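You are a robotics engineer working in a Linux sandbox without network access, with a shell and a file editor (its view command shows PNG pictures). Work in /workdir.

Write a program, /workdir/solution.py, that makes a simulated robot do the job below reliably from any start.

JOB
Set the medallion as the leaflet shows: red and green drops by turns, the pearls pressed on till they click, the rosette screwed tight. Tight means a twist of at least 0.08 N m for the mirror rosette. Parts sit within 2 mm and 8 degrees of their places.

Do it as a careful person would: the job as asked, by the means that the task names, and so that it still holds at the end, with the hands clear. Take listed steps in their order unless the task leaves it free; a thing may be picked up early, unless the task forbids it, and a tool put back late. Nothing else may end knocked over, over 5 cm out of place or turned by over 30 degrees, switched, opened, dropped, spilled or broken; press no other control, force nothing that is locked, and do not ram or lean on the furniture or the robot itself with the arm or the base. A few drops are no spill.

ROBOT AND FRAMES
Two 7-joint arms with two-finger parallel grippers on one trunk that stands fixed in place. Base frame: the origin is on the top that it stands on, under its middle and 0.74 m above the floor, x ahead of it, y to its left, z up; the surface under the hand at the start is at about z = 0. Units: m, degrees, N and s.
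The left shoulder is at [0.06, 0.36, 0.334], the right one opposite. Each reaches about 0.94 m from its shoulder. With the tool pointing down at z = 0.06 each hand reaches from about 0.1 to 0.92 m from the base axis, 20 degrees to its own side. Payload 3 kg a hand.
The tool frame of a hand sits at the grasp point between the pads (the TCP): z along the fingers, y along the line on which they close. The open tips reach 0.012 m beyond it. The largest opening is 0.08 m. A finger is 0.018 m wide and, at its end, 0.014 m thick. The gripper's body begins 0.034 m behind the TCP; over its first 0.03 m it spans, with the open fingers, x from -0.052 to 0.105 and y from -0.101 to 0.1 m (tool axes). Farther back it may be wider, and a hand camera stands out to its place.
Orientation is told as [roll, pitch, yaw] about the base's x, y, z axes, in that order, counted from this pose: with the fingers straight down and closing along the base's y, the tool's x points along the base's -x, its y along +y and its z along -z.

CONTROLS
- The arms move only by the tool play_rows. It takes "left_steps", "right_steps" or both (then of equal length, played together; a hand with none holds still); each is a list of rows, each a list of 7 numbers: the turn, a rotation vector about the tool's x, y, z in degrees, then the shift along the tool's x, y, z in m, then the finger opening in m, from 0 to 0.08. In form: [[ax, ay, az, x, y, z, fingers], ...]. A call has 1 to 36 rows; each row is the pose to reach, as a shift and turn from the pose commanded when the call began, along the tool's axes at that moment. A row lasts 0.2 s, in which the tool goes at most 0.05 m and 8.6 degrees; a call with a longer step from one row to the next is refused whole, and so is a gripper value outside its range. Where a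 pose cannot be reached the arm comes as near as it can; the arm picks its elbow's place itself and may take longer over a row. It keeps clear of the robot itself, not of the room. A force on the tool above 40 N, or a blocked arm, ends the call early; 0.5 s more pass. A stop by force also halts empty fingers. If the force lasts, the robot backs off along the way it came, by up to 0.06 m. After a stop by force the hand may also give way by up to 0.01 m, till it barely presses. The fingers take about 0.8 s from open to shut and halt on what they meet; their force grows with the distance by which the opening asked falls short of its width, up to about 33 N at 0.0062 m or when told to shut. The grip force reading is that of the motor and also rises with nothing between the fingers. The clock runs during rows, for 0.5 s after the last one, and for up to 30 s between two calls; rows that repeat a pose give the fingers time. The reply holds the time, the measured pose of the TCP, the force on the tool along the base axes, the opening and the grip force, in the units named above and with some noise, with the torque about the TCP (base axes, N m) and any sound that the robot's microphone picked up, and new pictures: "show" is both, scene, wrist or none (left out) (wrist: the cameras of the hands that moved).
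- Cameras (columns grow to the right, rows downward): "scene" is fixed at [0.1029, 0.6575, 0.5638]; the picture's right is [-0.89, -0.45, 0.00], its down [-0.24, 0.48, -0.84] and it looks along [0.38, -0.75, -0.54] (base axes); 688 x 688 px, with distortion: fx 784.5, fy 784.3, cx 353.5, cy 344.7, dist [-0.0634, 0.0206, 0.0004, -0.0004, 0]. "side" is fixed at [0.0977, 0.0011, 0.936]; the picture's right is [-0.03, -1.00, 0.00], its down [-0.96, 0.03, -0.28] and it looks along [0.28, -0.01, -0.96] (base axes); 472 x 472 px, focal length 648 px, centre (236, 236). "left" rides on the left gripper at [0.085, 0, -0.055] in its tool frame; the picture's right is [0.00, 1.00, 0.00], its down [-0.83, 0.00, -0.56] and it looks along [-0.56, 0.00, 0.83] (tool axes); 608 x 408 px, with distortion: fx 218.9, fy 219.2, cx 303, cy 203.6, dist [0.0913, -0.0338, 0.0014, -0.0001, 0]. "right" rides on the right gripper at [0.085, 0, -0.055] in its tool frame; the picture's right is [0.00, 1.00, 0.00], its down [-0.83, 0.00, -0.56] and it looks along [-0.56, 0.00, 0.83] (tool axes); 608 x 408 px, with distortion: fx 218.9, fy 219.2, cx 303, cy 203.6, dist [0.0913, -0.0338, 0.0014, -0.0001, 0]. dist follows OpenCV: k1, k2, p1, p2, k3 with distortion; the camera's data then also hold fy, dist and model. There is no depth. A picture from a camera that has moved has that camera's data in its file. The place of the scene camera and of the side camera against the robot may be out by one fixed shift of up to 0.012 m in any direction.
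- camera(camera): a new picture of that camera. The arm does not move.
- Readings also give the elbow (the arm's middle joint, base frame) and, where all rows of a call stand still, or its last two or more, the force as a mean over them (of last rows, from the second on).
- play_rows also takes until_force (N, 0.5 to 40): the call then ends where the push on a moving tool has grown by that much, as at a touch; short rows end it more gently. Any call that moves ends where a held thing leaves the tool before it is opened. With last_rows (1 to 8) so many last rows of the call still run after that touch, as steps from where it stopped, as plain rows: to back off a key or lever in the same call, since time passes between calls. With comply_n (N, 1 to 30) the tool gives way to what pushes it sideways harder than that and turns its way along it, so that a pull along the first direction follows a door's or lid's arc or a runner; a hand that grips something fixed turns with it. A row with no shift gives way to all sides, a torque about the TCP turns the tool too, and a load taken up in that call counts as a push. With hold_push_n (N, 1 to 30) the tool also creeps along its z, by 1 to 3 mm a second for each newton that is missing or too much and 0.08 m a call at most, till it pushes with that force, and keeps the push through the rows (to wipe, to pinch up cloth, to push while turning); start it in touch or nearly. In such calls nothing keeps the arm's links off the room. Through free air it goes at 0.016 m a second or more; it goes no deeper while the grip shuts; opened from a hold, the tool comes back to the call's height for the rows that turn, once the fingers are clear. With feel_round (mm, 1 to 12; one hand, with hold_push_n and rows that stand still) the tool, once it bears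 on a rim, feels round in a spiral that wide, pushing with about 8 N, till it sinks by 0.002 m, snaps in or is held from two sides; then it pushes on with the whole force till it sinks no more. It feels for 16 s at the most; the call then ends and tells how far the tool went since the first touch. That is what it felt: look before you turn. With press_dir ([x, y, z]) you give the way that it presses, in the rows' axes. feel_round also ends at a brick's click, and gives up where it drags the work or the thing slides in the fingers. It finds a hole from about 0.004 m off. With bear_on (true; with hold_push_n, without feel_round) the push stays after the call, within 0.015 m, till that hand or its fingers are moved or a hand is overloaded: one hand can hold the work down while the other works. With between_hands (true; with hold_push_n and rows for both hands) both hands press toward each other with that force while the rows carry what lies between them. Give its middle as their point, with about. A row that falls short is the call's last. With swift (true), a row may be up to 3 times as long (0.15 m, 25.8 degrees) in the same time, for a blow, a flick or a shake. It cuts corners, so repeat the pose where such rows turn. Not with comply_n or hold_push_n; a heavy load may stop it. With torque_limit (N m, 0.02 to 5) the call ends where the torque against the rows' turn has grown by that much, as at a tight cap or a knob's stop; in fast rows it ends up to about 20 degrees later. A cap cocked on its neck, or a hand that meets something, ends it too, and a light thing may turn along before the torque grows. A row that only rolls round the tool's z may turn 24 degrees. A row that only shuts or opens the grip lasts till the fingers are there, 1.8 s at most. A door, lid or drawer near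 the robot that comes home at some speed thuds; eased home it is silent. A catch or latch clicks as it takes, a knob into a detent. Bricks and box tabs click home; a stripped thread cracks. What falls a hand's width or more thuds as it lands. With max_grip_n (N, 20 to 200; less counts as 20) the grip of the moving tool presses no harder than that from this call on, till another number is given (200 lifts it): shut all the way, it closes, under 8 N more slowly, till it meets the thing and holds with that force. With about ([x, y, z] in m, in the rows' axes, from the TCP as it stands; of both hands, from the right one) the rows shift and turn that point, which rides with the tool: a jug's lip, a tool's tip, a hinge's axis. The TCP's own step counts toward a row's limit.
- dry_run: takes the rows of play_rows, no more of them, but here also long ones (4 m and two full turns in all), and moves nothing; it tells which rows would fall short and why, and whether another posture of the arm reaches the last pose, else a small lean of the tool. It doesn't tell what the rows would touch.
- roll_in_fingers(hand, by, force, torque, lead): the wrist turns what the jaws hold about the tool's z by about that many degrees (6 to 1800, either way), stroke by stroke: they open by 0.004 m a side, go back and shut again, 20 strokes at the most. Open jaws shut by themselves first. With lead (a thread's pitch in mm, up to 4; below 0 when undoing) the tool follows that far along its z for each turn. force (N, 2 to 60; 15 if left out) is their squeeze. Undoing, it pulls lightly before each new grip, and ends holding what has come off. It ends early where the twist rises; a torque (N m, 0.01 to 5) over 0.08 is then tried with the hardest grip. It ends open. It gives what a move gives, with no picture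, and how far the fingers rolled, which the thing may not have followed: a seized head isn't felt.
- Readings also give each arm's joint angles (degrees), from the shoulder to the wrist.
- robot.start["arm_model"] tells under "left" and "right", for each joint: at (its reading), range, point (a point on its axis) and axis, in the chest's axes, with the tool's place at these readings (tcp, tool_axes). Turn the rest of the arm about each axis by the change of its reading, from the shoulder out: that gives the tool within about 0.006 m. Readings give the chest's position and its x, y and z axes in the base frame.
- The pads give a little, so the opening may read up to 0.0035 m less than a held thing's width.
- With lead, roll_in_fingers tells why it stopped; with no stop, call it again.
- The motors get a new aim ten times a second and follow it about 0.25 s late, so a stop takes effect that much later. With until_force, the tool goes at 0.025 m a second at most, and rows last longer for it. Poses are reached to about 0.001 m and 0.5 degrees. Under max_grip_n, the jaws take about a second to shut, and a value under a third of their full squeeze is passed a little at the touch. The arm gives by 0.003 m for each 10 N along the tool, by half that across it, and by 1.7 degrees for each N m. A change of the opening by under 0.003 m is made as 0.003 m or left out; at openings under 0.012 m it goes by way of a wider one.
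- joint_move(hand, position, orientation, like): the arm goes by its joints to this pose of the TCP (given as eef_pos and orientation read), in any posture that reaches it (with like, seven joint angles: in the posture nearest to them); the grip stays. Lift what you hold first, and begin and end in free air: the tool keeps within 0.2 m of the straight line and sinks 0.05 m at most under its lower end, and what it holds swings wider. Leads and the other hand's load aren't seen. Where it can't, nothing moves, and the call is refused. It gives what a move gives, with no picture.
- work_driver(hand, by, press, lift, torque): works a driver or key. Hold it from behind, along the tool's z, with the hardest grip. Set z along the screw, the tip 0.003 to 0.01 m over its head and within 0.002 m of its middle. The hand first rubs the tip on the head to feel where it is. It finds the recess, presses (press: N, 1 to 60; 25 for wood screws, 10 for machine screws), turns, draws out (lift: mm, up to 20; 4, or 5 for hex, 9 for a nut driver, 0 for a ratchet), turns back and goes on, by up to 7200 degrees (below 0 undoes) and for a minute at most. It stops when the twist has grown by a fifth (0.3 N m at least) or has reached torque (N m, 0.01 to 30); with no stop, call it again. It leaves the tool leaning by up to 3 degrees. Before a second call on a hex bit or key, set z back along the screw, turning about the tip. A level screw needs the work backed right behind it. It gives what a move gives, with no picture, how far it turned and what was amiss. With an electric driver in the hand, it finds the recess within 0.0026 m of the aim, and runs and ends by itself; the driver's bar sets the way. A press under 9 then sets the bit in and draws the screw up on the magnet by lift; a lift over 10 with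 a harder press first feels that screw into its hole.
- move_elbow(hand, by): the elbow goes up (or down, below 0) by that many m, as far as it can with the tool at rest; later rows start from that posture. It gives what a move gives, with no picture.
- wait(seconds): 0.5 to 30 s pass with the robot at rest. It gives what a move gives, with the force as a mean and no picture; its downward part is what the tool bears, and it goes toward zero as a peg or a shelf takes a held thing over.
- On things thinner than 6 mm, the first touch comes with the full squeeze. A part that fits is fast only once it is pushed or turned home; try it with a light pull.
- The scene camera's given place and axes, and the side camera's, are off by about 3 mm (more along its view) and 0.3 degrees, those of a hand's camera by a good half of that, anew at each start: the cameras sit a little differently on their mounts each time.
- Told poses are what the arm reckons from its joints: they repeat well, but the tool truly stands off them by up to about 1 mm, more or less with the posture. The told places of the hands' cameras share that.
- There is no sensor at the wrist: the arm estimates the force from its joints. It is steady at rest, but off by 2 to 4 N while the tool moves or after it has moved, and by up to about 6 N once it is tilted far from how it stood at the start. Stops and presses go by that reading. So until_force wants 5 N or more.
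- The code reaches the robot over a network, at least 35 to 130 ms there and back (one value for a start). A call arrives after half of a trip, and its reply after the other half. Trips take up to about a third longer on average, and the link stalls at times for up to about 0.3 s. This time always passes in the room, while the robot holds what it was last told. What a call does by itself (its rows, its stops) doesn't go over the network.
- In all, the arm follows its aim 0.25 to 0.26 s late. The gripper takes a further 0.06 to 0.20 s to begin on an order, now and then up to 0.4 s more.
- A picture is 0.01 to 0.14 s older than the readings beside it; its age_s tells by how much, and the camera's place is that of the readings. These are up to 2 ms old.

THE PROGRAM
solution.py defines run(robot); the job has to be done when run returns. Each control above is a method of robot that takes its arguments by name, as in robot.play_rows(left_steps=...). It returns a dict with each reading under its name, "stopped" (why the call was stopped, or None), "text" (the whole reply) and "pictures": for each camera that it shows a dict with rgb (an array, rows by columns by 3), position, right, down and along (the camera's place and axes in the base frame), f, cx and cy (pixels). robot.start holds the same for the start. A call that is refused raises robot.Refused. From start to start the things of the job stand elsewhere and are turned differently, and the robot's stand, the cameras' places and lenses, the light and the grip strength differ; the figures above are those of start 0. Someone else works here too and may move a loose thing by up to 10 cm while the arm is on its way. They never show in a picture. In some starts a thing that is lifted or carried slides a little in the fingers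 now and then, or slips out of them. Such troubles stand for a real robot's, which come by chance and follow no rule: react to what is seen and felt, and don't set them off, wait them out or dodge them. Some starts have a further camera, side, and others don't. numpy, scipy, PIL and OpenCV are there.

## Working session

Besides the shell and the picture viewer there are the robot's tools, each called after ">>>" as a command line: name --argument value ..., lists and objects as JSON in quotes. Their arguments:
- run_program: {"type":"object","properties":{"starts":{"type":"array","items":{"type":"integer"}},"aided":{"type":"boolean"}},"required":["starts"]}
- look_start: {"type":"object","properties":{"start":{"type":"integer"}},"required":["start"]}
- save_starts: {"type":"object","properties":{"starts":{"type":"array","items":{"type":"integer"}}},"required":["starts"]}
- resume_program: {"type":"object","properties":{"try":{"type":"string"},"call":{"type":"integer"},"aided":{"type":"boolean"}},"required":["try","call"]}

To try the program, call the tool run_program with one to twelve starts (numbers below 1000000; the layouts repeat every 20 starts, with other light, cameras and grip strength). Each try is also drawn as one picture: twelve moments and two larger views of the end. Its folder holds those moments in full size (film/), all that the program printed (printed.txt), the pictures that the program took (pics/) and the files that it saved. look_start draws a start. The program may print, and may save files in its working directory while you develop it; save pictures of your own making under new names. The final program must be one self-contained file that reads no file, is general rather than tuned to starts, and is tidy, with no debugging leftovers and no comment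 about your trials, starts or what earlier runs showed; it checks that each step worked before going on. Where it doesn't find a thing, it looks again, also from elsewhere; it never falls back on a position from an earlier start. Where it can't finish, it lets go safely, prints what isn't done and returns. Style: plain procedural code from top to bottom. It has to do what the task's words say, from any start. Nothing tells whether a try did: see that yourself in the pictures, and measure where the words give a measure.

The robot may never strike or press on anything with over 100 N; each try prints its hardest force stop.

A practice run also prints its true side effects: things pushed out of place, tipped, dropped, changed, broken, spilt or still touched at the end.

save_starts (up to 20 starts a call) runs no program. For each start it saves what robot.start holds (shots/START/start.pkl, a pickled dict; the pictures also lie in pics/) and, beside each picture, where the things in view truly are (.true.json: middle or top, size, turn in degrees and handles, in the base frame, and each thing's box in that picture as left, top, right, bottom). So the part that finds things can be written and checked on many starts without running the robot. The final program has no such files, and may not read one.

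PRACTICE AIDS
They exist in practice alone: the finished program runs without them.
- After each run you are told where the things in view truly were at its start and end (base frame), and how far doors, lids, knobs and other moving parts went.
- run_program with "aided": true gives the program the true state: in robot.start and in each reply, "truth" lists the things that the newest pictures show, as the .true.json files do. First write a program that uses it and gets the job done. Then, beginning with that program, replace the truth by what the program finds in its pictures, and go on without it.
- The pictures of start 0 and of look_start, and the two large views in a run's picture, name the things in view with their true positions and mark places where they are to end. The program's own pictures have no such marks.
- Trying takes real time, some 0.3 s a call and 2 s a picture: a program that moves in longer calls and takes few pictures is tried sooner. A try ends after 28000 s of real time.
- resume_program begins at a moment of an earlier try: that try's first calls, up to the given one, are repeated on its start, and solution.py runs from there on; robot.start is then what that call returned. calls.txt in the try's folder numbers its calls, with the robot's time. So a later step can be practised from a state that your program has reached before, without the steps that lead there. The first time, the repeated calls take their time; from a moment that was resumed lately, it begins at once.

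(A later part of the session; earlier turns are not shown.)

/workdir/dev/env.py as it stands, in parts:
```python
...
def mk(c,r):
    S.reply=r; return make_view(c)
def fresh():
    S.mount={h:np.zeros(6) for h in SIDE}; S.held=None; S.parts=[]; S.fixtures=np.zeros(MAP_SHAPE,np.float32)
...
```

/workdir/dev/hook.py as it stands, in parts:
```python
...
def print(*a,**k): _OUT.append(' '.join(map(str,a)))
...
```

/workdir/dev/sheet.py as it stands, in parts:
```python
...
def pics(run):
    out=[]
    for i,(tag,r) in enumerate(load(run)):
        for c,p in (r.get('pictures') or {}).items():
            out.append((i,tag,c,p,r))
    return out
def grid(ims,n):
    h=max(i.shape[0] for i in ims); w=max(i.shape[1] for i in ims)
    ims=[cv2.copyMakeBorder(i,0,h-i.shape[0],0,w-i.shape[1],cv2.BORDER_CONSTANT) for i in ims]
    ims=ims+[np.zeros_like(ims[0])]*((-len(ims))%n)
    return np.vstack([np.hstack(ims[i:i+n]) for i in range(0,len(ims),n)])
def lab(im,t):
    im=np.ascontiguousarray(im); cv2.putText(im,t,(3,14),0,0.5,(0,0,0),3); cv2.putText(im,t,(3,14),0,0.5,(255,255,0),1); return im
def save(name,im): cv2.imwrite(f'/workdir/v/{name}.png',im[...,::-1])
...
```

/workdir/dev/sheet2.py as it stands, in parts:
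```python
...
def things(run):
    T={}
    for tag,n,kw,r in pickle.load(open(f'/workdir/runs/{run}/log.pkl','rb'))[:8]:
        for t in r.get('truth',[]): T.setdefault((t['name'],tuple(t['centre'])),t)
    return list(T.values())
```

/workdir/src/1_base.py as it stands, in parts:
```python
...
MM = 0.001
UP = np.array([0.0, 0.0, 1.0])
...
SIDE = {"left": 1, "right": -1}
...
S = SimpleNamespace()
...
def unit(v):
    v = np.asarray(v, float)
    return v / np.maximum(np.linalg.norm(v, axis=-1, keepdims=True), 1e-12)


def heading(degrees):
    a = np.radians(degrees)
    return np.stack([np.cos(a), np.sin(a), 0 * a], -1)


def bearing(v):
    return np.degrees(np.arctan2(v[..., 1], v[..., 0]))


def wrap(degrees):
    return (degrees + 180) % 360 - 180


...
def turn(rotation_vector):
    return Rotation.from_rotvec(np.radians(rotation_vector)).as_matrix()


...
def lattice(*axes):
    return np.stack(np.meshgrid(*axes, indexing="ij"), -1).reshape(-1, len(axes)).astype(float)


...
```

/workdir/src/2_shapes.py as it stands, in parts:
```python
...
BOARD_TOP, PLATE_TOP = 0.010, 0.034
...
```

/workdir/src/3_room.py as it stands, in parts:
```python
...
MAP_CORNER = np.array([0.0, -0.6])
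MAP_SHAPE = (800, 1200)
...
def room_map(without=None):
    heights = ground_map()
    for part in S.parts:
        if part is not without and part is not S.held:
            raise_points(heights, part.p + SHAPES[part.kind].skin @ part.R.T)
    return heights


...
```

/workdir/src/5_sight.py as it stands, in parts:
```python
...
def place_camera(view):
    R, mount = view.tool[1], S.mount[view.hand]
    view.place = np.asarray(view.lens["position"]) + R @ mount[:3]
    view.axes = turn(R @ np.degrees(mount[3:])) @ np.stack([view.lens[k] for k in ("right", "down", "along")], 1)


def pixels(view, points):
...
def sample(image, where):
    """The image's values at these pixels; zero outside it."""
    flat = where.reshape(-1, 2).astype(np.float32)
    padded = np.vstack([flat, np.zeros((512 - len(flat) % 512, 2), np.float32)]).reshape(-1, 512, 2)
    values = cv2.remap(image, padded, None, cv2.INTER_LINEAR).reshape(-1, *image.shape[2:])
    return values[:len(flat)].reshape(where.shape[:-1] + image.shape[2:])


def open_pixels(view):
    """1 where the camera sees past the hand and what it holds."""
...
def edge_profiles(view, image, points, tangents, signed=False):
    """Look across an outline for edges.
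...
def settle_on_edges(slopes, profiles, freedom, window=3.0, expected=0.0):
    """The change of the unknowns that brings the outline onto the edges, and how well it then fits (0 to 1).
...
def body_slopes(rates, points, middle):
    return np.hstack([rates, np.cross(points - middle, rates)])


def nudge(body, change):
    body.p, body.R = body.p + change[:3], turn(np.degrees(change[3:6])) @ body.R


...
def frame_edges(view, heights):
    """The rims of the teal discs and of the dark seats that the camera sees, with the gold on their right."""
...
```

```bash
cd /workdir; for f in dev/env.py dev/hook.py dev/c1.py dev/c2.py dev/sheet2.py dev/t1.py dev/t3.py dev/lst.py; do echo "#### $f"; cat $f; done; ls runs | tail -30
```

```text
#### dev/env.py
import sys,glob,time
sys.path.insert(0,'/workdir/dev')
import sheet2 as sh
import os
for _f in sorted(glob.glob('/workdir/src/*.py')): exec(compile(open(_f).read(),_f,'exec'))
np.set_printoptions(precision=2,suppress=True,linewidth=170)
def mk(c,r):
    S.reply=r; return make_view(c)
def fresh():
    S.mount={h:np.zeros(6) for h in SIDE}; S.held=None; S.parts=[]; S.fixtures=np.zeros(MAP_SHAPE,np.float32)
def crop(view,c,half,res,pts=(),gam=0.75):
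    d=unit(c-view.place); a=unit(np.cross(d,UP+[1e-3,0,0])); b=np.cross(d,a); t=np.arange(-half,half+res/2,res)
    X=c+t[None,:,None]*a+t[:,None,None]*b
    im=cv2.remap(view.lens['rgb'],pixels(view,X),None,cv2.INTER_CUBIC); im=np.ascontiguousarray(((im/255.)**gam*255).astype(np.uint8))
    for P,col in pts:
        if len(P)==0: continue
        w=P-view.place; w=view.place+w*(np.linalg.norm(c-view.place)/(w@d))[:,None]-c
        for u,v in zip((w@a+half)/res,(w@b+half)/res): cv2.circle(im,(int(u*16),int(v*16)),10,col,-1,cv2.LINE_AA,4)
    return im
import pickle
S.rng=np.random.default_rng(0)
def setup(run):
    fresh(); S.mount=pickle.load(open('/workdir/dev/cal.pkl','rb'))[run]
    fr=[np.array(t['centre']) for t in sh.things(run) if 'frame' in t['name']][0]*[1,1,0]+UP*PLATE_TOP
    S.frame=SimpleNamespace(p=fr,R=np.eye(3)); S.fixtures[235:476,int((fr[1]+0.36)/MM):int((fr[1]+0.84)/MM)]=0.01
    D={}
    for i,tag,c,p,r in sh.pics(run):
        if tag.startswith('part '): D.setdefault(tag,[]).append((c,r))
    for tag,L in D.items():
        _,k,c,y,t=tag.split(); yield k,np.array(eval(c)),float(y),float(t),[mk(*a) for a in L]
def over(v,q,half=0.025,res=0.00025): return crop(v,q.p,half,res,[(part_outline(v,q.kind,q.p,q.R)[0][::2],(255,0,255))])
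#### dev/hook.py


# ---- dev hook: logs every call
import pickle as _pk, time as _tm, builtins as _bi
LOG=[]; TAG=['']; _OUT=[]
def print(*a,**k): _OUT.append(' '.join(map(str,a)))
class _Spy:
    def __init__(s,r): s.r=r; s.start=r.start; s.Refused=r.Refused; LOG.append(('start','start',{},r.start))
    def __getattr__(s,n):
        f=getattr(s.r,n)
        def g(**kw):
            t=_tm.time(); r=f(**kw); r['real']=_tm.time()-t
            LOG.append((TAG[0],n,{k:v for k,v in kw.items() if not k.endswith('steps')},r))
            ex=[l for l in r['text'].split('\n') if l and ('short' in l or not l.startswith(('left','right','chest','t:','every row'))) and n!='camera' and not l.endswith('.png')]
            if ex: print('      >>',len(LOG)-1,n,' / '.join(ex)[:330])
            return r
        return g
def _dump():
    out=[]
    for tag,n,kw,r in LOG:
        r=dict(r)
        if r.get('pictures'):
            r['pictures']={c:dict(p,rgb=cv2.imencode('.png',p['rgb'])[1]) for c,p in r['pictures'].items()}
        out.append((tag,n,kw,r))
    _pk.dump(out,open('log.pkl','wb'))
    open('out.txt','w').write('\n'.join(_OUT)+'\n')
#### dev/c1.py
# data collection with the truth
def _disc(r,z,c=(0,0)):
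    g=lattice(np.arange(-r,r+.1,.7),np.arange(-r,r+.1,.7)); g=g[np.hypot(*g.T)<=r]+c
    return np.c_[g,np.full(len(g),z)]*MM
FRAME_RELIEF=np.vstack([_disc(72,24),_disc(58,32)])
SHAPES={k:SimpleNamespace(skin=_disc(r,z)) for k,r,z in[('red',15,12),('green',15,12),('pearl',8,8),('rosette',20,20)]}
def snap(hand): return S.reply['pictures'][hand]
def st(hand,ok):
    p,R=measured(hand)
    print(TAG[0],hand,ok,'t',S.reply['t'],np.round(p,3),np.round((p-S.aim[hand][0])*1e3,1),np.round(S.reply[hand+'_orientation']),np.round(S.reply[hand+'_joint angles']))
def park(hand):
    st(hand,travel(hand,np.array([0.38,SIDE[hand]*0.5,0.35]),tool_axes(0)))
def use(hand):
    if S.hand!=hand: park(S.hand); S.hand=hand
def views(hand,target,avoid=None):
    heights=widened(room_map(),6*MM); pts=hand_points(0.04); best=None
    y0=lean_and_yaw(S.aim[hand][1])[1]
    for yaw in np.arange(-180,180,15.):
        R=tool_axes(yaw)
        ps=target+np.array([[0.015,0.06,-0.095],[0.015,-0.06,-0.095],[0.085,0,-0.095]])@R.T-R@LENS
        lift=np.maximum(0,8*MM-headroom(heights,placed(pts,ps,R)))
        tw=wrist_twist(hand,ps,yaw)
        reach=np.linalg.norm(ps[:,:2]-SHOULDER[hand],axis=1)
        cost=lift.sum()/0.02+abs(tw[0]-wrist_twist(hand,S.aim[hand][0],y0))/120+max(0,abs(tw).max()-115)/10+max(0,0.36-reach.min())/0.02+max(0,reach.max()-0.74)/0.02
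        if avoid is not None and abs(wrap(yaw-avoid))<100: cost+=20
        if best is None or cost<best[0]: best=cost,yaw,ps+lift[:,None]*UP,R
    for p in best[2]: st(hand,travel(hand,p,best[3],0.04,show='wrist'))
    return best[1]
def run(robot):
    S.robot=_Spy(robot); S.reply=robot.start; S.held=None
    S.aim={h:measured(h) for h in SIDE}; S.opening={h:0.08 for h in SIDE}
    S.fixtures=np.zeros(MAP_SHAPE,np.float32); S.parts=[]; S.frame=SimpleNamespace(p=np.array([0.37,0,0.05]),R=np.eye(3))
    T={}
    def learn():
        for t in S.reply.get('truth',[]): T[t['name'],tuple(t['centre'])]=t
    try:
        learn(); TAG[0]='survey'
        park('left'); S.hand='right'
        for hand in('right','left'):
            use(hand)
            for y in (0.22,0.06):
                R=tool_axes(0,-20); st(hand,travel(hand,np.array([0.30,SIDE[hand]*y,0.24])-R@LENS,R,show='wrist')); learn()
        X,Y=np.meshgrid(np.arange(800)*MM,np.arange(1200)*MM-0.6,indexing='ij')
        todo=[]
        for t in T.values():
            c=np.array(t['centre']); n=t['name']
            if 'frame' in n: S.frame.p=c*[1,1,0]+UP*0.01
            elif 'leaflet' in n:
                f=heading(t['yaw']+90.); u=(X-c[0])*f[0]+(Y-c[1])*f[1]+0.104; v=-(X-c[0])*f[1]+(Y-c[1])*f[0]
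                S.fixtures=np.maximum(S.fixtures,np.where(abs(v)<0.215,np.clip(u*1.732,0,0.28),0).astype(np.float32))
            elif 'reel' in n: raise_points(S.fixtures,_disc(52,48)+c*[1,1,0])
            else:
                k=[k for k in SHAPES if k in n.replace('drilled','')and 'thread' not in n]
                if k: S.parts.append(SimpleNamespace(kind=k[0],p=c,R=np.eye(3),t=t))
        S.fixtures[235:476,int((S.frame.p[1]+0.36)/MM):int((S.frame.p[1]+0.84)/MM)]=0.018
        S.fixtures[:,:200]=0.12
        print(len(S.parts),'parts')
        for hand in('left','right'):
            use(hand); TAG[0]='calib'
            for k,yaw in enumerate((0,75,150,225)):
                R=tool_axes(-SIDE[hand]*yaw)
                st(hand,travel(hand,S.frame.p+UP*0.07-R[:,0]*0.03,R,(0.08,0.0,0.08,0.02)[k],show='wrist'))
            mine=[q for q in S.parts if not hasattr(q,'done') and (hand=='right' or (0.36<np.linalg.norm(q.p[:2]-SHOULDER[hand])<0.72 and (q.p[1]>0 or np.linalg.norm(q.p[:2]-SHOULDER['right'])<0.36)))]
            for q in sorted(mine,key=lambda q:q.p[1]):
                q.done=1; TAG[0]='part %s %s %s %s'%(q.kind,','.join(map(str,q.p)),q.t['yaw'],q.t['tilt'])
                y=views(hand,q.p)
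                if q.t['tilt']>3: views(hand,q.p,y)
    finally:
        _dump()
#### dev/c2.py
def st(hand,ok):
    p,R=measured(hand)
    print(TAG[0],hand,ok,'t',S.reply['t'],np.round(p,3),np.round((p-S.aim[hand][0])*1e3,1),np.round(S.reply[hand+'_orientation']),np.round(S.reply[hand+'_joint angles']))
def park(hand):
    st(hand,travel(hand,np.array([0.38,SIDE[hand]*0.5,0.35]),tool_axes(0)))
def shot(hand,lens,R,op=0.0):
    st(hand,travel(hand,np.array(lens)-R@LENS,R,op,show='wrist'))
def run(robot):
    S.robot=_Spy(robot); S.reply=robot.start; S.held=None
    S.aim={h:measured(h) for h in SIDE}; S.opening={h:0.08 for h in SIDE}
    S.fixtures=np.zeros(MAP_SHAPE,np.float32); S.parts=[]; S.frame=SimpleNamespace(p=np.array([0.37,0,0.05]),R=np.eye(3))
    try:
        park('left')
        for hand in('right','left'):
            s=SIDE[hand]; TAG[0]='leaf'
            shot(hand,(0.30,s*0.12+0.0,0.26),tool_axes(0),0.0)
            TAG[0]='survey'
            for y in (0.40,0.27,0.14,0.01): shot(hand,(0.37,s*y,0.24),tool_axes(-s*90,14))
            fr=[t for t in S.reply['truth'] if 'frame' in t['name']]
            if fr: S.frame.p=np.array(fr[0]['centre'])*[1,1,0]+UP*PLATE_TOP
            TAG[0]='calib'
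            for yaw in (10,85,160,235):
                R=tool_axes(-s*yaw); st(hand,travel(hand,S.frame.p+UP*0.046-R[:,0]*0.03,R,0.03,show='wrist'))
            if hand=='right': park(hand)
    finally:
        _dump()
#### dev/sheet2.py
import pickle,sys,cv2,numpy as np,glob
sys.path.insert(0,'/workdir/dev')
from sheet import grid,lab,save,proj,ray,plane,facing,tri,ticks
def load(run):
    L=pickle.load(open(f'/workdir/runs/{run}/log.pkl','rb'))
    for tag,n,kw,r in L:
        for c,p in (r.get('pictures') or {}).items():
            if p['rgb'].ndim<3: p['rgb']=cv2.imdecode(p['rgb'],1)
    return L
def pics(run):
    return [(i,tag,c,p,r) for i,(tag,n,kw,r) in enumerate(load(run)) for c,p in (r.get('pictures') or {}).items()]
def parts(run):
    D={}
    for i,tag,c,p,r in pics(run):
        if tag.startswith('part '): D.setdefault(tag,[]).append(p)
    out=[]
    for tag,ps in D.items():
        _,k,c,y,t=tag.split(); out.append((k,np.array(eval(c)),float(y),float(t),ps))
    return out
RUNS=sorted([r.split('/')[-1] for r in glob.glob('/workdir/runs/00[67]_*')],key=lambda r:int(r.split('start')[1]))
def things(run):
    T={}
    for tag,n,kw,r in pickle.load(open(f'/workdir/runs/{run}/log.pkl','rb'))[:8]:
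        for t in r.get('truth',[]): T.setdefault((t['name'],tuple(t['centre'])),t)
    return list(T.values())
#### dev/t1.py
from env import *
def fit(views,cal):
    for it in range(4):
        J=[];P=[]; H=ground_map()
        for v in views:
            X,T=frame_edges(v,H); a,pr=edge_profiles(v,v.yellow,X,T,True)
            R=v.tool[1]
            J.append(np.hstack([body_slopes(a,X,S.frame.p),-a@R,-np.cross(X-v.place,a)@R])); P.append(pr)
        m=S.mount[v.hand]
        fr=[.01,.01,1e-6 if cal else .01,1e-6,1e-6,.1]+([.003]*3+[.005]*3 if cal else [1e-7]*6)
        ch,q=settle_on_edges(np.vstack(J),np.vstack(P),fr,4 if it<2 else 1.5,np.r_[np.zeros(6),-m*cal])
        nudge(S.frame,ch); S.mount[v.hand]=m+ch[6:]
        for v in views: place_camera(v)
    return q
t=time.time(); CAL={}
for run in sh.RUNS:
    fresh(); fr=[np.array(t['centre']) for t in sh.things(run) if 'frame' in t['name']][0]*[1,1,0]+UP*PLATE_TOP
    P=sh.pics(run)
    for hand in SIDE:
        S.frame=SimpleNamespace(p=fr.copy(),R=np.eye(3))
        V=[mk(c,r) for i,tag,c,p,r in P if tag=='calib' and c==hand]
        q=fit(V,1); s=f"{run[4:]:8s}{hand[0]} q{q:.2f} mount {S.mount[hand][:3]*1e3} {np.degrees(S.mount[hand][3:])} frame {(S.frame.p-fr)[:2]*1e3} {bearing(S.frame.R[:,0]):.2f} |"
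        f0=S.frame.p.copy()
        for v in V:
            S.frame.p=f0.copy(); fit([v],0); s+=' '+np.array2string((S.frame.p-f0)*1e3,precision=1)
        print(s)
    CAL[run]=S.mount
import pickle; pickle.dump(CAL,open('/workdir/dev/cal.pkl','wb')); print(time.time()-t)
sh.save('a',sh.grid([crop(v,fr,0.07,0.00023,[(frame_edges(v,ground_map())[0],(255,0,255))]) for v in V[2:]],2))
#### dev/t3.py
from env import *
E={};ims=[];t0=time.time();n=0
for run in sh.RUNS:
    for k,c,y,t,V6 in setup(run):
        H=ground_map()
        for V in (V6[:3],V6[3:]):
            if not V: continue
            near=c+S.rng.normal(0,[2e-3,2e-3,1e-3]); n+=1
            if k=='pearl':
                q=search_pearl(V,near); s=q.ring; ql=fit_outline(V,q,H,[.005]*3+[1e-6]*3); e=(q.p+UP*0.001*(t<3)-c)*1e3; ang=[0,0]
            else:
                q=search_by_colour(V,k,near)[0]; s=q.area; t1=angle_between(q.R[:,2],UP); ql=fit_outline(V,q,H,[.005]*3+[.2]*3); e=(q.p-c)*1e3
                ang=[angle_between(q.R[:,2],UP)-t, wrap(bearing(q.R[:,0])-y)*(k!='rosette')]
            E.setdefault((k,t>3,c[2]<0.016),[]).append([*e,*ang,s,ql])
            if t>3 or abs(e).max()>1.8 or abs(ang[0])>7 or abs(ang[1])>5:
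                print(run[4:],k,c*1e3,t,V[0].hand[0],'e',e,np.round(ang),'s %.2f q %.2f'%(s,ql))
                if abs(e).max()>1.8 or abs(ang[0])>7: ims+=[sh.lab(over(v,q),f'{run[9:]} {k} {t}') for v in V]
for k in sorted(E): a=np.array(E[k]); print(k,len(a),'med',np.median(a,0),'sd',a.std(0)[:5],'min',a.min(0)[5:])
print((time.time()-t0)/n); sh.save('a',sh.grid(ims[:36],6))
#### dev/lst.py
import json,glob,pickle,sys
for s in map(int,sys.argv[1:]):
    T={}
    for f in sorted(glob.glob(f'shots/{s}/pics/*.true.json')):
        for t in json.load(open(f))['things']:
            T[(t['name'],tuple(t['centre']))]=t
    print('==',s,len(T), ' | '.join(f"{t['name'].replace('half drilled ','').replace(' dropstone','').replace('mirror ','').replace('medallion ','')[:5]} {int(t['centre'][0]*1000)},{int(t['centre'][1]*1000)},{int(t['centre'][2]*1000)}"+(f" y{t.get('yaw')}" if 'pearl' not in t['name'] else '')+(f" T{t.get('tilt')}" if t.get('tilt',0)>3 else '') for k,t in sorted(T.items())))
002_start0
003_start10
004_start10
005_start10
006_start0
006_start7
006_start8
006_start9
007_start1
007_start11
007_start12
007_start14
007_start17
007_start18
007_start3
007_start6
008_start20
008_start21
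008_start29
008_start34
008_start37
```

View /workdir/start0/pics/000_scene.png

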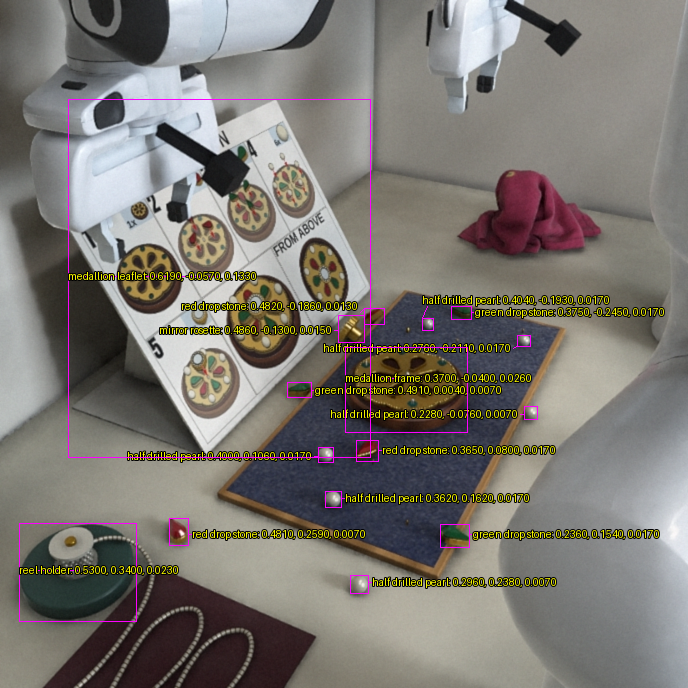

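View /workdir/start0/pics/000_side.png

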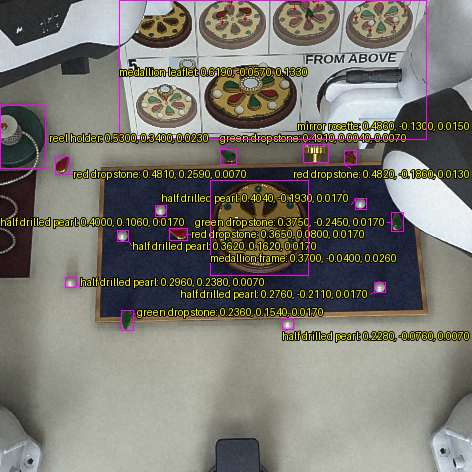

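```bash
cd /workdir/dev; cat sheet.py | head -30; cat > t5.py <<'E'
from env import *
P=sh.pics('008_start20')
ims=[sh.lab(p['rgb'].copy(),f'{tag} {c}') for i,tag,c,p,r in P if tag in('leaf','survey')]
sh.save('a',sh.grid([ims[k] for k in (0,5,1,3,6,8)],2))
E
python t5.py; ls /workdir/v | head
```

```text
import pickle,sys,cv2,numpy as np
def load(run):
    return pickle.load(open(f'/workdir/runs/{run}/log.pkl','rb'))
def pics(run):
    out=[]
    for i,(tag,r) in enumerate(load(run)):
        for c,p in (r.get('pictures') or {}).items():
            out.append((i,tag,c,p,r))
    return out
def grid(ims,n):
    h=max(i.shape[0] for i in ims); w=max(i.shape[1] for i in ims)
    ims=[cv2.copyMakeBorder(i,0,h-i.shape[0],0,w-i.shape[1],cv2.BORDER_CONSTANT) for i in ims]
    ims=ims+[np.zeros_like(ims[0])]*((-len(ims))%n)
    return np.vstack([np.hstack(ims[i:i+n]) for i in range(0,len(ims),n)])
def lab(im,t):
    im=np.ascontiguousarray(im); cv2.putText(im,t,(3,14),0,0.5,(0,0,0),3); cv2.putText(im,t,(3,14),0,0.5,(255,255,0),1); return im
def save(name,im): cv2.imwrite(f'/workdir/v/{name}.png',im[...,::-1])
def proj(p,X):
    X=np.asarray(X,float); d=X-p['position']
    z=d@p['along']; x=d@p['right']/z; y=d@p['down']/z
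    k1,k2,p1,p2,_=p.get('dist',np.zeros(5)); r2=x*x+y*y; s=1+k1*r2+k2*r2*r2
    return np.stack([p['f']*(x*s+2*p1*x*y+p2*(r2+2*x*x))+p['cx'],p.get('fy',p['f'])*(y*s+p1*(r2+2*y*y)+2*p2*x*y)+p['cy']],-1)
def ray(p,uv):
    uv=np.asarray(uv,float).reshape(-1,1,2)
    K=np.array([[p['f'],0,p['cx']],[0,p.get('fy',p['f']),p['cy']],[0,0,1]])
    n=cv2.undistortPointsIter(uv,K,np.asarray(p.get('dist',np.zeros(5)),float),None,None,(3,50,1e-9)).reshape(-1,2)
    d=n[:,:1]*p['right']+n[:,1:]*p['down']+p['along']
    return d/np.linalg.norm(d,axis=1,keepdims=True)
def plane(p,o,a,b,half,res):
    t=np.arange(-half,half+res/2,res); U,V=np.meshgrid(t,t)
a.png
b.png
c.png
scene.png
side0.png
side1.png
```

View /workdir/v/a.png

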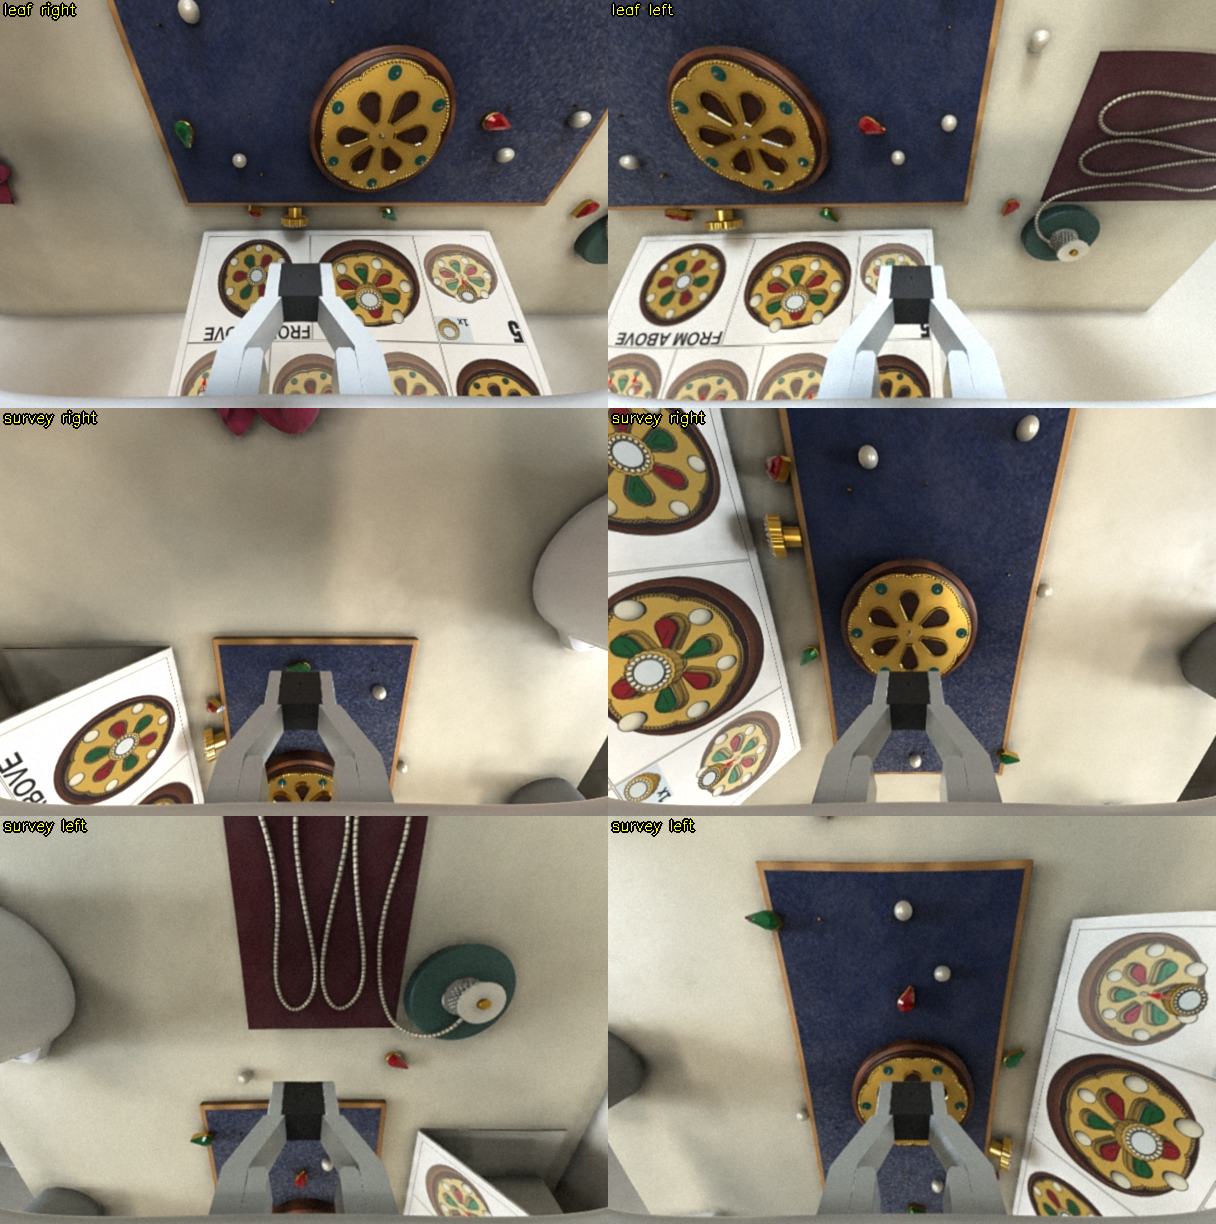

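```bash
cd /workdir/dev; cat > t6.py <<'E'
from env import *
G=lattice(np.arange(800),np.arange(1200)).reshape(800,1200,2)*MM+MAP_CORNER
def overhead(views,layers,heights):
    X=np.dstack([G,heights+0*G[...,0]]); tot=0; W=1e-9
    for v in views:
        w=pixels(v,X); d=unit(v.place-X)
        wt=(cv2.remap(open_pixels(v),w,None,cv2.INTER_LINEAR)>0.99)*d[...,2]**10*(-d@v.axes[:,2]>0.5)
        tot=tot+cv2.remap(layers(v),w,None,cv2.INTER_LINEAR)*wt[...,None]; W=W+wt
    return tot/W[...,None]
ims=[]
for run in ['008_start21','008_start37']:
    fresh(); P=sh.pics(run); V=[mk(c,r) for i,tag,c,p,r in P if tag=='survey']
    t=time.time(); o=overhead(V,lambda v:v.rgb,0.01); print(time.time()-t)
    c=overhead(V,lambda v:np.dstack([v.colour[k] for k in('red','green','gold')]),0.015)
    ims+=[o[100:620][::-1,::-1].astype(np.uint8)]
ims+=[((c[100:620][::-1,::-1]>0)*255).astype(np.uint8)]
sh.save('a',sh.grid(ims,1))
E
python t6.py
```

```text
0.9814407825469971
0.7938652038574219
```

View /workdir/v/a.png

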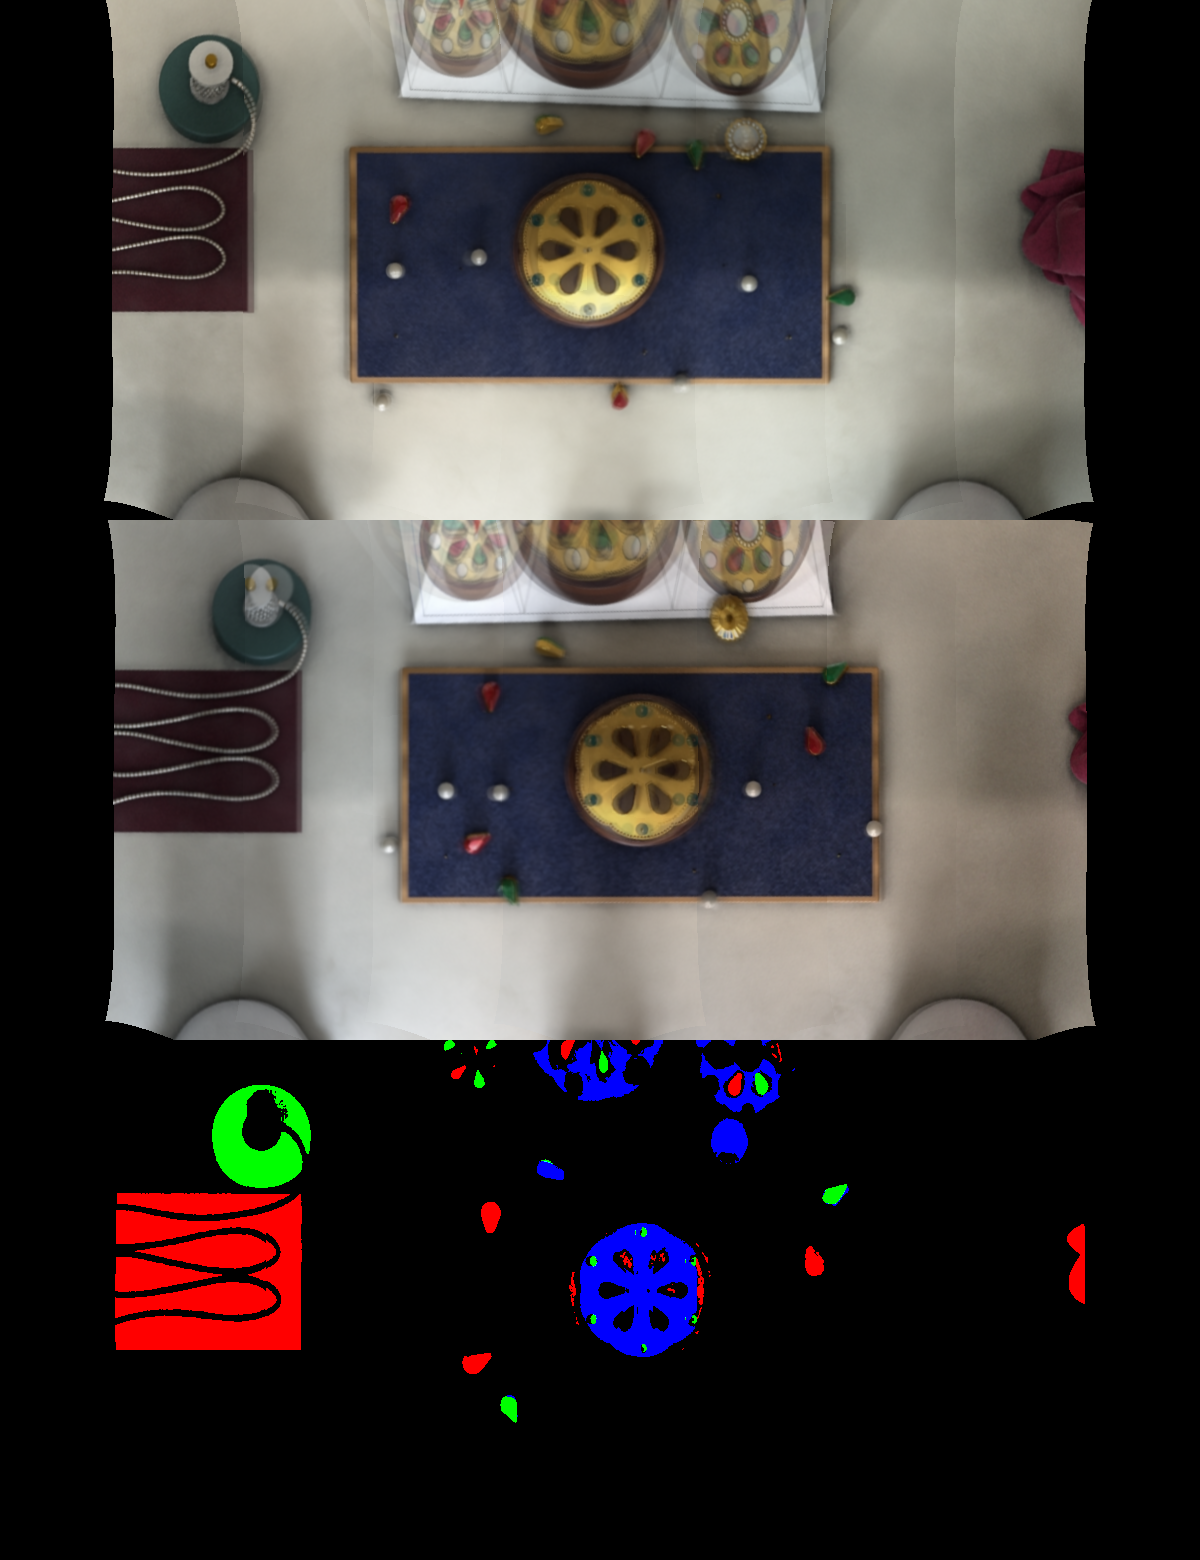

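```bash
cd /workdir; cat >> src/5_sight.py <<'E'


def fit_frame(views, calibrate=False):
    """Bring the frame onto its edges in the pictures. Gives how well it fits.

    With calibrate, pictures from all round also tell how their camera sits on its mount.
    """
    hand = views[0].hand
    for window in (4, 4, 1.5, 1.5):
        slopes, profiles, heights = [], [], room_map()
        for view in views:
            points, tangents = frame_edges(view, heights)
            rates, profile = edge_profiles(view, view.yellow, points, tangents, signed=True)
            by_mount = -body_slopes(rates, points, view.place).reshape(-1, 2, 3) @ view.tool[1]
            slopes.append(np.hstack([body_slopes(rates, points, S.frame.p), by_mount.reshape(-1, 6)]))
            profiles.append(profile)
        freedom = [0.01, 0.01, 1e-6 if calibrate else 0.002, 1e-6, 1e-6, 0.1]
        freedom += [0.003] * 3 + [0.005] * 3 if calibrate else [1e-7] * 6
        expected = np.concatenate([[0, 0, PLATE_TOP - S.frame.p[2], 0, 0, 0], -S.mount[hand] * calibrate])
        change, quality = settle_on_edges(np.vstack(slopes), np.vstack(profiles), freedom, window, expected)
        nudge(S.frame, change)
        S.mount[hand] = S.mount[hand] + change[6:]
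        for view in views:
            place_camera(view)
    return quality
E
cat > src/7_survey.py <<'E'


# ---------------------------------------------------------------- the table from above

MAP_GRID = lattice(*map(np.arange, MAP_SHAPE)).reshape(*MAP_SHAPE, 2) * MM + MAP_CORNER


def view_weight(view, points):
    """How well the picture shows each of the points: best from straight above."""
    way = unit(view.place - points)
    return (sample(open_pixels(view), pixels(view, points)) > 0.99) * (way @ view.axes[:, 2] < -0.5) * way[..., 2] ** 10


def overhead(views, colours, heights):
    """Maps of how surely things at these heights have each of the colours."""
    points = np.dstack([MAP_GRID, np.broadcast_to(heights, MAP_SHAPE)])
    totals, weights = dict.fromkeys(colours, 0), 1e-9
    for view in views:
        where, weight = pixels(view, points), view_weight(view, points)
        weights = weights + weight
        for colour in colours:
            totals[colour] = totals[colour] + weight * (sample(view.colour[colour], where) + 1)
    return [(totals[colour] / weights - 1).astype(np.float32) for colour in colours]


def cleaned(mask, operation, size):
    return cv2.morphologyEx(mask.astype(np.uint8), operation, cv2.getStructuringElement(cv2.MORPH_ELLIPSE, (size, size)))


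def blobs(mask):
    """The cells of each patch of the mask, the largest first."""
    count, labels, stats, _ = cv2.connectedComponentsWithStats(mask.astype(np.uint8))
    found = []
    for label in 1 + np.argsort(-stats[1:, 4]):
        left, top, width, height, _ = stats[label]
        rows, columns = np.nonzero(labels[top:top + height, left:left + width] == label)
        found.append((rows + top, columns + left))
    return found


def find_frame(views):
    """The frame, roughly: a gold disc with six dark seats. None if the pictures show none."""
    gold, = overhead(views, ["gold"], PLATE_TOP)
    offsets = lattice(np.arange(-80, 81), np.arange(-80, 81)).reshape(161, 161, 2)
    radius = np.linalg.norm(offsets, axis=2)
    near_seat = heading(np.arange(-30, 30, 3)[:, None, None] + 30 - bearing(offsets) * np.ones((1, 1, 1)))
    best = 0.3, None
    for yaw in range(-30, 30, 3):
        from_seat = heading(wrap(6 * (bearing(offsets) - yaw - 30)) / 6)[..., :2] * radius[..., None] - [34, 0]
        from_spoke = heading(wrap(6 * (bearing(offsets) - yaw)) / 6)[..., :2] * radius[..., None] - [38, 0]
        pattern = sum(sign * area / area.sum() for sign, area in [
            (2, (radius > 46) & (radius < 60)), (-2, (radius > 67) & (radius < 80)),
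            (1, np.linalg.norm(from_spoke, axis=2) < 6), (-1, np.linalg.norm(from_seat, axis=2) < 6)])
        scores = cv2.filter2D(gold, -1, pattern.astype(np.float32)) / 6
        if scores.max() > best[0]:
            place = MAP_GRID.reshape(-1, 2)[scores.argmax()]
            best = scores.max(), SimpleNamespace(p=np.append(place, PLATE_TOP), R=turn(UP * yaw))
    print(best)
    return best[1]


def find_board(views):
    """The corners of the board: its felt with the wooden edge round it."""
    felt, = overhead(views, ["felt"], BOARD_TOP)
    cells = blobs(cleaned(felt > 0, cv2.MORPH_OPEN, 9))[0]
    middle, size, angle = cv2.minAreaRect(MAP_GRID[cells].astype(np.float32))
    print(middle, size, angle)
    return cv2.boxPoints((middle, tuple(sorted((0.24, 0.48), reverse=size[0] > size[1])), angle)).astype(float)


def leaflet_points(foot, yaw, along, up):
    """Points on the leaflet, which leans back by 30 degrees; foot is on its lower edge."""
    slope = heading(yaw) * 0.5 + UP * 0.866
    return foot + along[..., None] * heading(yaw + 90) + up[..., None] * slope


def find_leaflet(views, board):
    """The middle of the leaflet's lower edge and its yaw: where its print is alike in all the pictures."""
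    middle = board.mean(0)
    views = sorted(views, key=lambda view: abs(view.place[1] - middle[1]))[:5]
    prints = [cv2.GaussianBlur(np.dstack([np.log(view.rgb[..., 2] + 6), view.colour["gold"] * 0.3, open_pixels(view)]), (0, 0), 1.5)
              for view in views]
    along, up = lattice(np.arange(-0.15, 0.151, 0.006), np.arange(0.01, 0.13, 0.006)).T

    def unlikeness(x, yaw):
        points = leaflet_points(np.array([x, middle[1], 0]), yaw, along, up)
        seen = np.array([sample(image, pixels(view, points)) for view, image in zip(views, prints)])
        weight = seen[..., 2:] > 0.999
        values = seen[..., :2] - np.sum(seen[..., :2] * weight, 1, keepdims=True) / (weight.sum(1, keepdims=True) + 1)
        common = np.sum(values * weight, 0) / np.maximum(weight.sum(0), 1)
        return np.sum((values - common) ** 2 * weight) / np.sum(values ** 2 * weight * (weight.sum(0) > 1))

    x, yaw = min(lattice(board[:, 0].max() + np.arange(0, 0.15, 0.004), np.arange(-12, 13, 2)), key=lambda a: unlikeness(*a))
    x, yaw = min(lattice(x + np.arange(-4, 5) * MM, yaw + np.arange(-2, 2.1, 0.4)), key=lambda a: unlikeness(*a))
    along = np.arange(-0.4, 0.4, MM)
    points = leaflet_points(np.array([x, middle[1], 0]), yaw, along[:, None], np.arange(0.02, 0.13, 0.002)[None])
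    weights = np.array([view_weight(view, points) > 0 for view in views])
    gold = np.array([sample(view.colour["gold"], pixels(view, points)) for view in views])
    printed = ((np.sum(gold * weights, 0) / (weights.sum(0) + 1) > 0.2).sum(1) > 2).astype(float)
    S.dbg = printed, unlikeness(x, yaw)
    shift = along[np.convolve(printed, np.ones(380), "same").argmax()]
    return np.array([x, middle[1], 0]) + shift * heading(yaw + 90), yaw
E
cd dev; cat > t7.py <<'E'
from env import *
for run in ['008_start20','008_start21','008_start29','008_start34','008_start37']:
    fresh(); P=sh.pics(run); V=[mk(c,r) for i,tag,c,p,r in P if tag=='survey']
    T={t['name']:t for t in sh.things(run)}
    t=time.time(); f=find_frame(V); print(time.time()-t, T['medallion frame']['centre'],T['medallion frame']['yaw'])
    b=find_board(V); print(time.time()-t)
    foot,yaw=find_leaflet(V,b); L=T['medallion leaflet']; print(time.time()-t,foot*1e3,yaw,'true',L['yaw']+90,(np.array(L['centre'])-foot)@turn(UP*yaw)*1e3,S.dbg[1], np.flatnonzero(np.diff(S.dbg[0]))-400-(L['centre'][1]-0.1*np.sin(np.radians(yaw))-b.mean(0)[1])*1e3)
E
python t7.py
```

```text
(np.float32(0.9296017), namespace(p=array([ 0.37, -0.04,  0.03]), R=array([[1., 0., 0.],
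       [0., 1., 0.],
       [0., 0., 1.]])))
2.2161030769348145 [0.37, -0.04, 0.026] -90.0
(0.35374563932418823, -0.04181887209415436) (0.22439923882484436, 0.46553534269332886) 0.3672763407230377
3.1605420112609863Traceback (most recent call last):
  File "/workdir/dev/t7.py", line 7, in <module>
    foot,yaw=find_leaflet(V,b); L=T['medallion leaflet']; print(time.time()-t,foot*1e3,yaw,'true',L['yaw']+90,(np.array(L['centre'])-foot)@turn(UP*yaw)*1e3,S.dbg[1], np.flatnonzero(np.diff(S.dbg[0]))-400-(L['centre'][1]-0.1*np.sin(np.radians(yaw))-b.mean(0)[1])*1e3)
             ~~~~~~~~~~~~^^^^^
  File "/workdir/src/7_survey.py", line 100, in find_leaflet
    S.dbg = printed, unlikeness(x, yaw)
                     ~~~~~~~~~~^^^^^^^^
  File "/workdir/src/7_survey.py", line 86, in unlikeness
    points = leaflet_points(np.array([x, middle[1], 0]), yaw, along, up)
  File "/workdir/src/7_survey.py", line 74, in leaflet_points
    return foot + along[..., None] * heading(yaw + 90) + up[..., None] * slope
           ~~~~~~~~~~~~~~~~~~~~~~~~~~~~~~~~~~~~~~~~~~~~^~~~~~~~~~~~~~~~~~~~~~~
ValueError: operands could not be broadcast together with shapes (800,3) (1020,3) 
```

```bash
cd /workdir; python - <<'E'
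import re
s=open('src/7_survey.py').read()
s=s.replace("""    near_seat = heading(np.arange(-30, 30, 3)[:, None, None] + 30 - bearing(offsets) * np.ones((1, 1, 1)))\n""","")
s=s.replace("""    along, up = lattice(np.arange(-0.15, 0.151, 0.006), np.arange(0.01, 0.13, 0.006)).T\n""","""    spots = lattice(np.arange(-0.15, 0.151, 0.006), np.arange(0.01, 0.13, 0.006)).T\n""")
s=s.replace("yaw, along, up)\n        seen","yaw, *spots)\n        seen")
s=s.replace("    print(best)\n","")
open('src/7_survey.py','w').write(s)
E
cd dev; cat > t7.py <<'E'
from env import *
for run in ['008_start20','008_start21','008_start29','008_start34','008_start37']:
    fresh(); P=sh.pics(run); V=[mk(c,r) for i,tag,c,p,r in P if tag=='survey']
    T={t['name']:t for t in sh.things(run)}
    for h in SIDE:
        S.frame=find_frame([v for v in V if v.hand==h]); p0=S.frame.p.copy()
        q=fit_frame([mk(c,r) for i,tag,c,p,r in P if tag=='calib' and c==h],True); print(h,p0*1e3,S.frame.p*1e3,round(q,2),T['medallion frame']['centre'])
    for v in V: place_camera(v)
    t=time.time();b=find_board(V)
    foot,yaw=find_leaflet(V,b); L=T['medallion leaflet']; print(time.time()-t,foot*1e3,yaw,'true',L['yaw']+90,(np.array(L['centre'])-foot)@turn(UP*yaw)*1e3,S.dbg[1], np.flatnonzero(np.diff(S.dbg[0]))-400-(L['centre'][1]-0.1*np.sin(np.radians(yaw))-b.mean(0)[1])*1e3)
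E
python t7.py
```

```text
left [368. -41.  34.] [369.13 -40.01  34.  ] 0.84 [0.37, -0.04, 0.026]
right [370. -42.  34.] [369.72 -40.03  34.  ] 0.86 [0.37, -0.04, 0.026]
(0.35449090600013733, -0.04073520004749298) (0.22249549627304077, 0.4651356041431427) 0.18846987187862396
1.6160860061645508 [522.28 -99.74   0.  ] -4.440892098500626e-16 true 0.0 [ 96.72  42.74 133.  ] 0.01277258516442162 [-168.74  -85.74  -32.74   80.26  113.26  118.26  145.26  146.26]
left [371.  10.  34.] [370.31  10.61  34.  ] 0.85 [0.37, 0.01, 0.026]
right [370.  12.  34.] [370.06  10.64  34.  ] 0.85 [0.37, 0.01, 0.026]
(0.3554999828338623, 0.010999977588653564) (0.22299997508525848, 0.465999960899353) 0.0
1.384979248046875 [516.78 -53.94   0.  ] -2.4000000000000004 true -2.0 [ 96.51  43.02 133.  ] 0.03490161853338413 [-167.19  -85.19  -32.19   79.81  144.81  145.81]
left [367. -38.  34.] [370.01 -39.45  34.  ] 0.85 [0.37, -0.04, 0.026]
right [369. -39.  34.] [370.18 -39.81  34.  ] 0.87 [0.37, -0.04, 0.026]
(0.3555000126361847, -0.03949999809265137) (0.4650000333786011, 0.22300000488758087) 90.0
1.7387504577636719 [522.45 -73.49   0.  ] 1.5999999999999996 true 2.0 [ 98.78  42.75 133.  ] 0.01309272451350071 [-168.71  -85.71  -32.71   80.29  115.29  116.29  145.29  146.29]
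left [368.  59.  34.] [370.23  60.45  34.  ] 0.86 [0.37, 0.06, 0.026]
right [371.  62.  34.] [369.57  59.88  34.  ] 0.84 [0.37, 0.06, 0.026]
(0.3544999957084656, 0.060000017285346985) (0.4660000205039978, 0.22299998998641968) 90.0
1.6390233039855957 [522.65 -31.92   0.  ] -2.4000000000000004 true -2.0 [ 96.38  73.02 133.  ] 0.052803245685984594 [-169.19  -87.19  -33.19   78.81  113.81  115.81]
left [369. -41.  34.] [369.89 -40.01  34.  ] 0.85 [0.37, -0.04, 0.026]
right [370. -40.  34.] [369.23 -39.49  34.  ] 0.85 [0.37, -0.04, 0.026]
(0.3544999957084656, -0.03999999165534973) (0.4660000205039978, 0.22299998998641968) 90.0
1.4464478492736816 [ 525.8  -132.99    0.  ] 0.7999999999999998 true 1.0 [ 97.76 110.64 133.  ] 0.0220285410282838 [-167.6  -86.6  -32.6   78.4]
```

```bash
cd /workdir/dev; cat > t7.py <<'E'
from env import *
ims=[]
for run in ['008_start20','008_start21','008_start29','008_start34','008_start37']:
    fresh(); P=sh.pics(run); V=[mk(c,r) for i,tag,c,p,r in P if tag=='survey']
    L={t['name']:t for t in sh.things(run)}['medallion leaflet']; yaw=L['yaw']+90
    foot=np.array(L['centre'])*[1,1,0]-0.097*heading(yaw)
    X=leaflet_points(foot,yaw,np.arange(0.3,-0.3,-0.001)[None],np.arange(0.1,-0.02,-0.001)[:,None])
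    X[...,2]=np.maximum(X[...,2],0)
    W=np.array([view_weight(v,X)**0.3 for v in V])[...,None]; C=np.array([sample(v.rgb,pixels(v,X)) for v in V])
    m=(W*C).sum(0)/(W.sum(0)+1e-9); ims.append(m.astype(np.uint8))
    ims.append((np.sqrt((W*(np.log(C+6)-np.log(m+6))**2).sum(0)/(W.sum(0)+1e-9))*600).clip(0,255).astype(np.uint8))
sh.save('a',sh.grid(ims,2))
E
python t7.py
```

```text
(no output)
```

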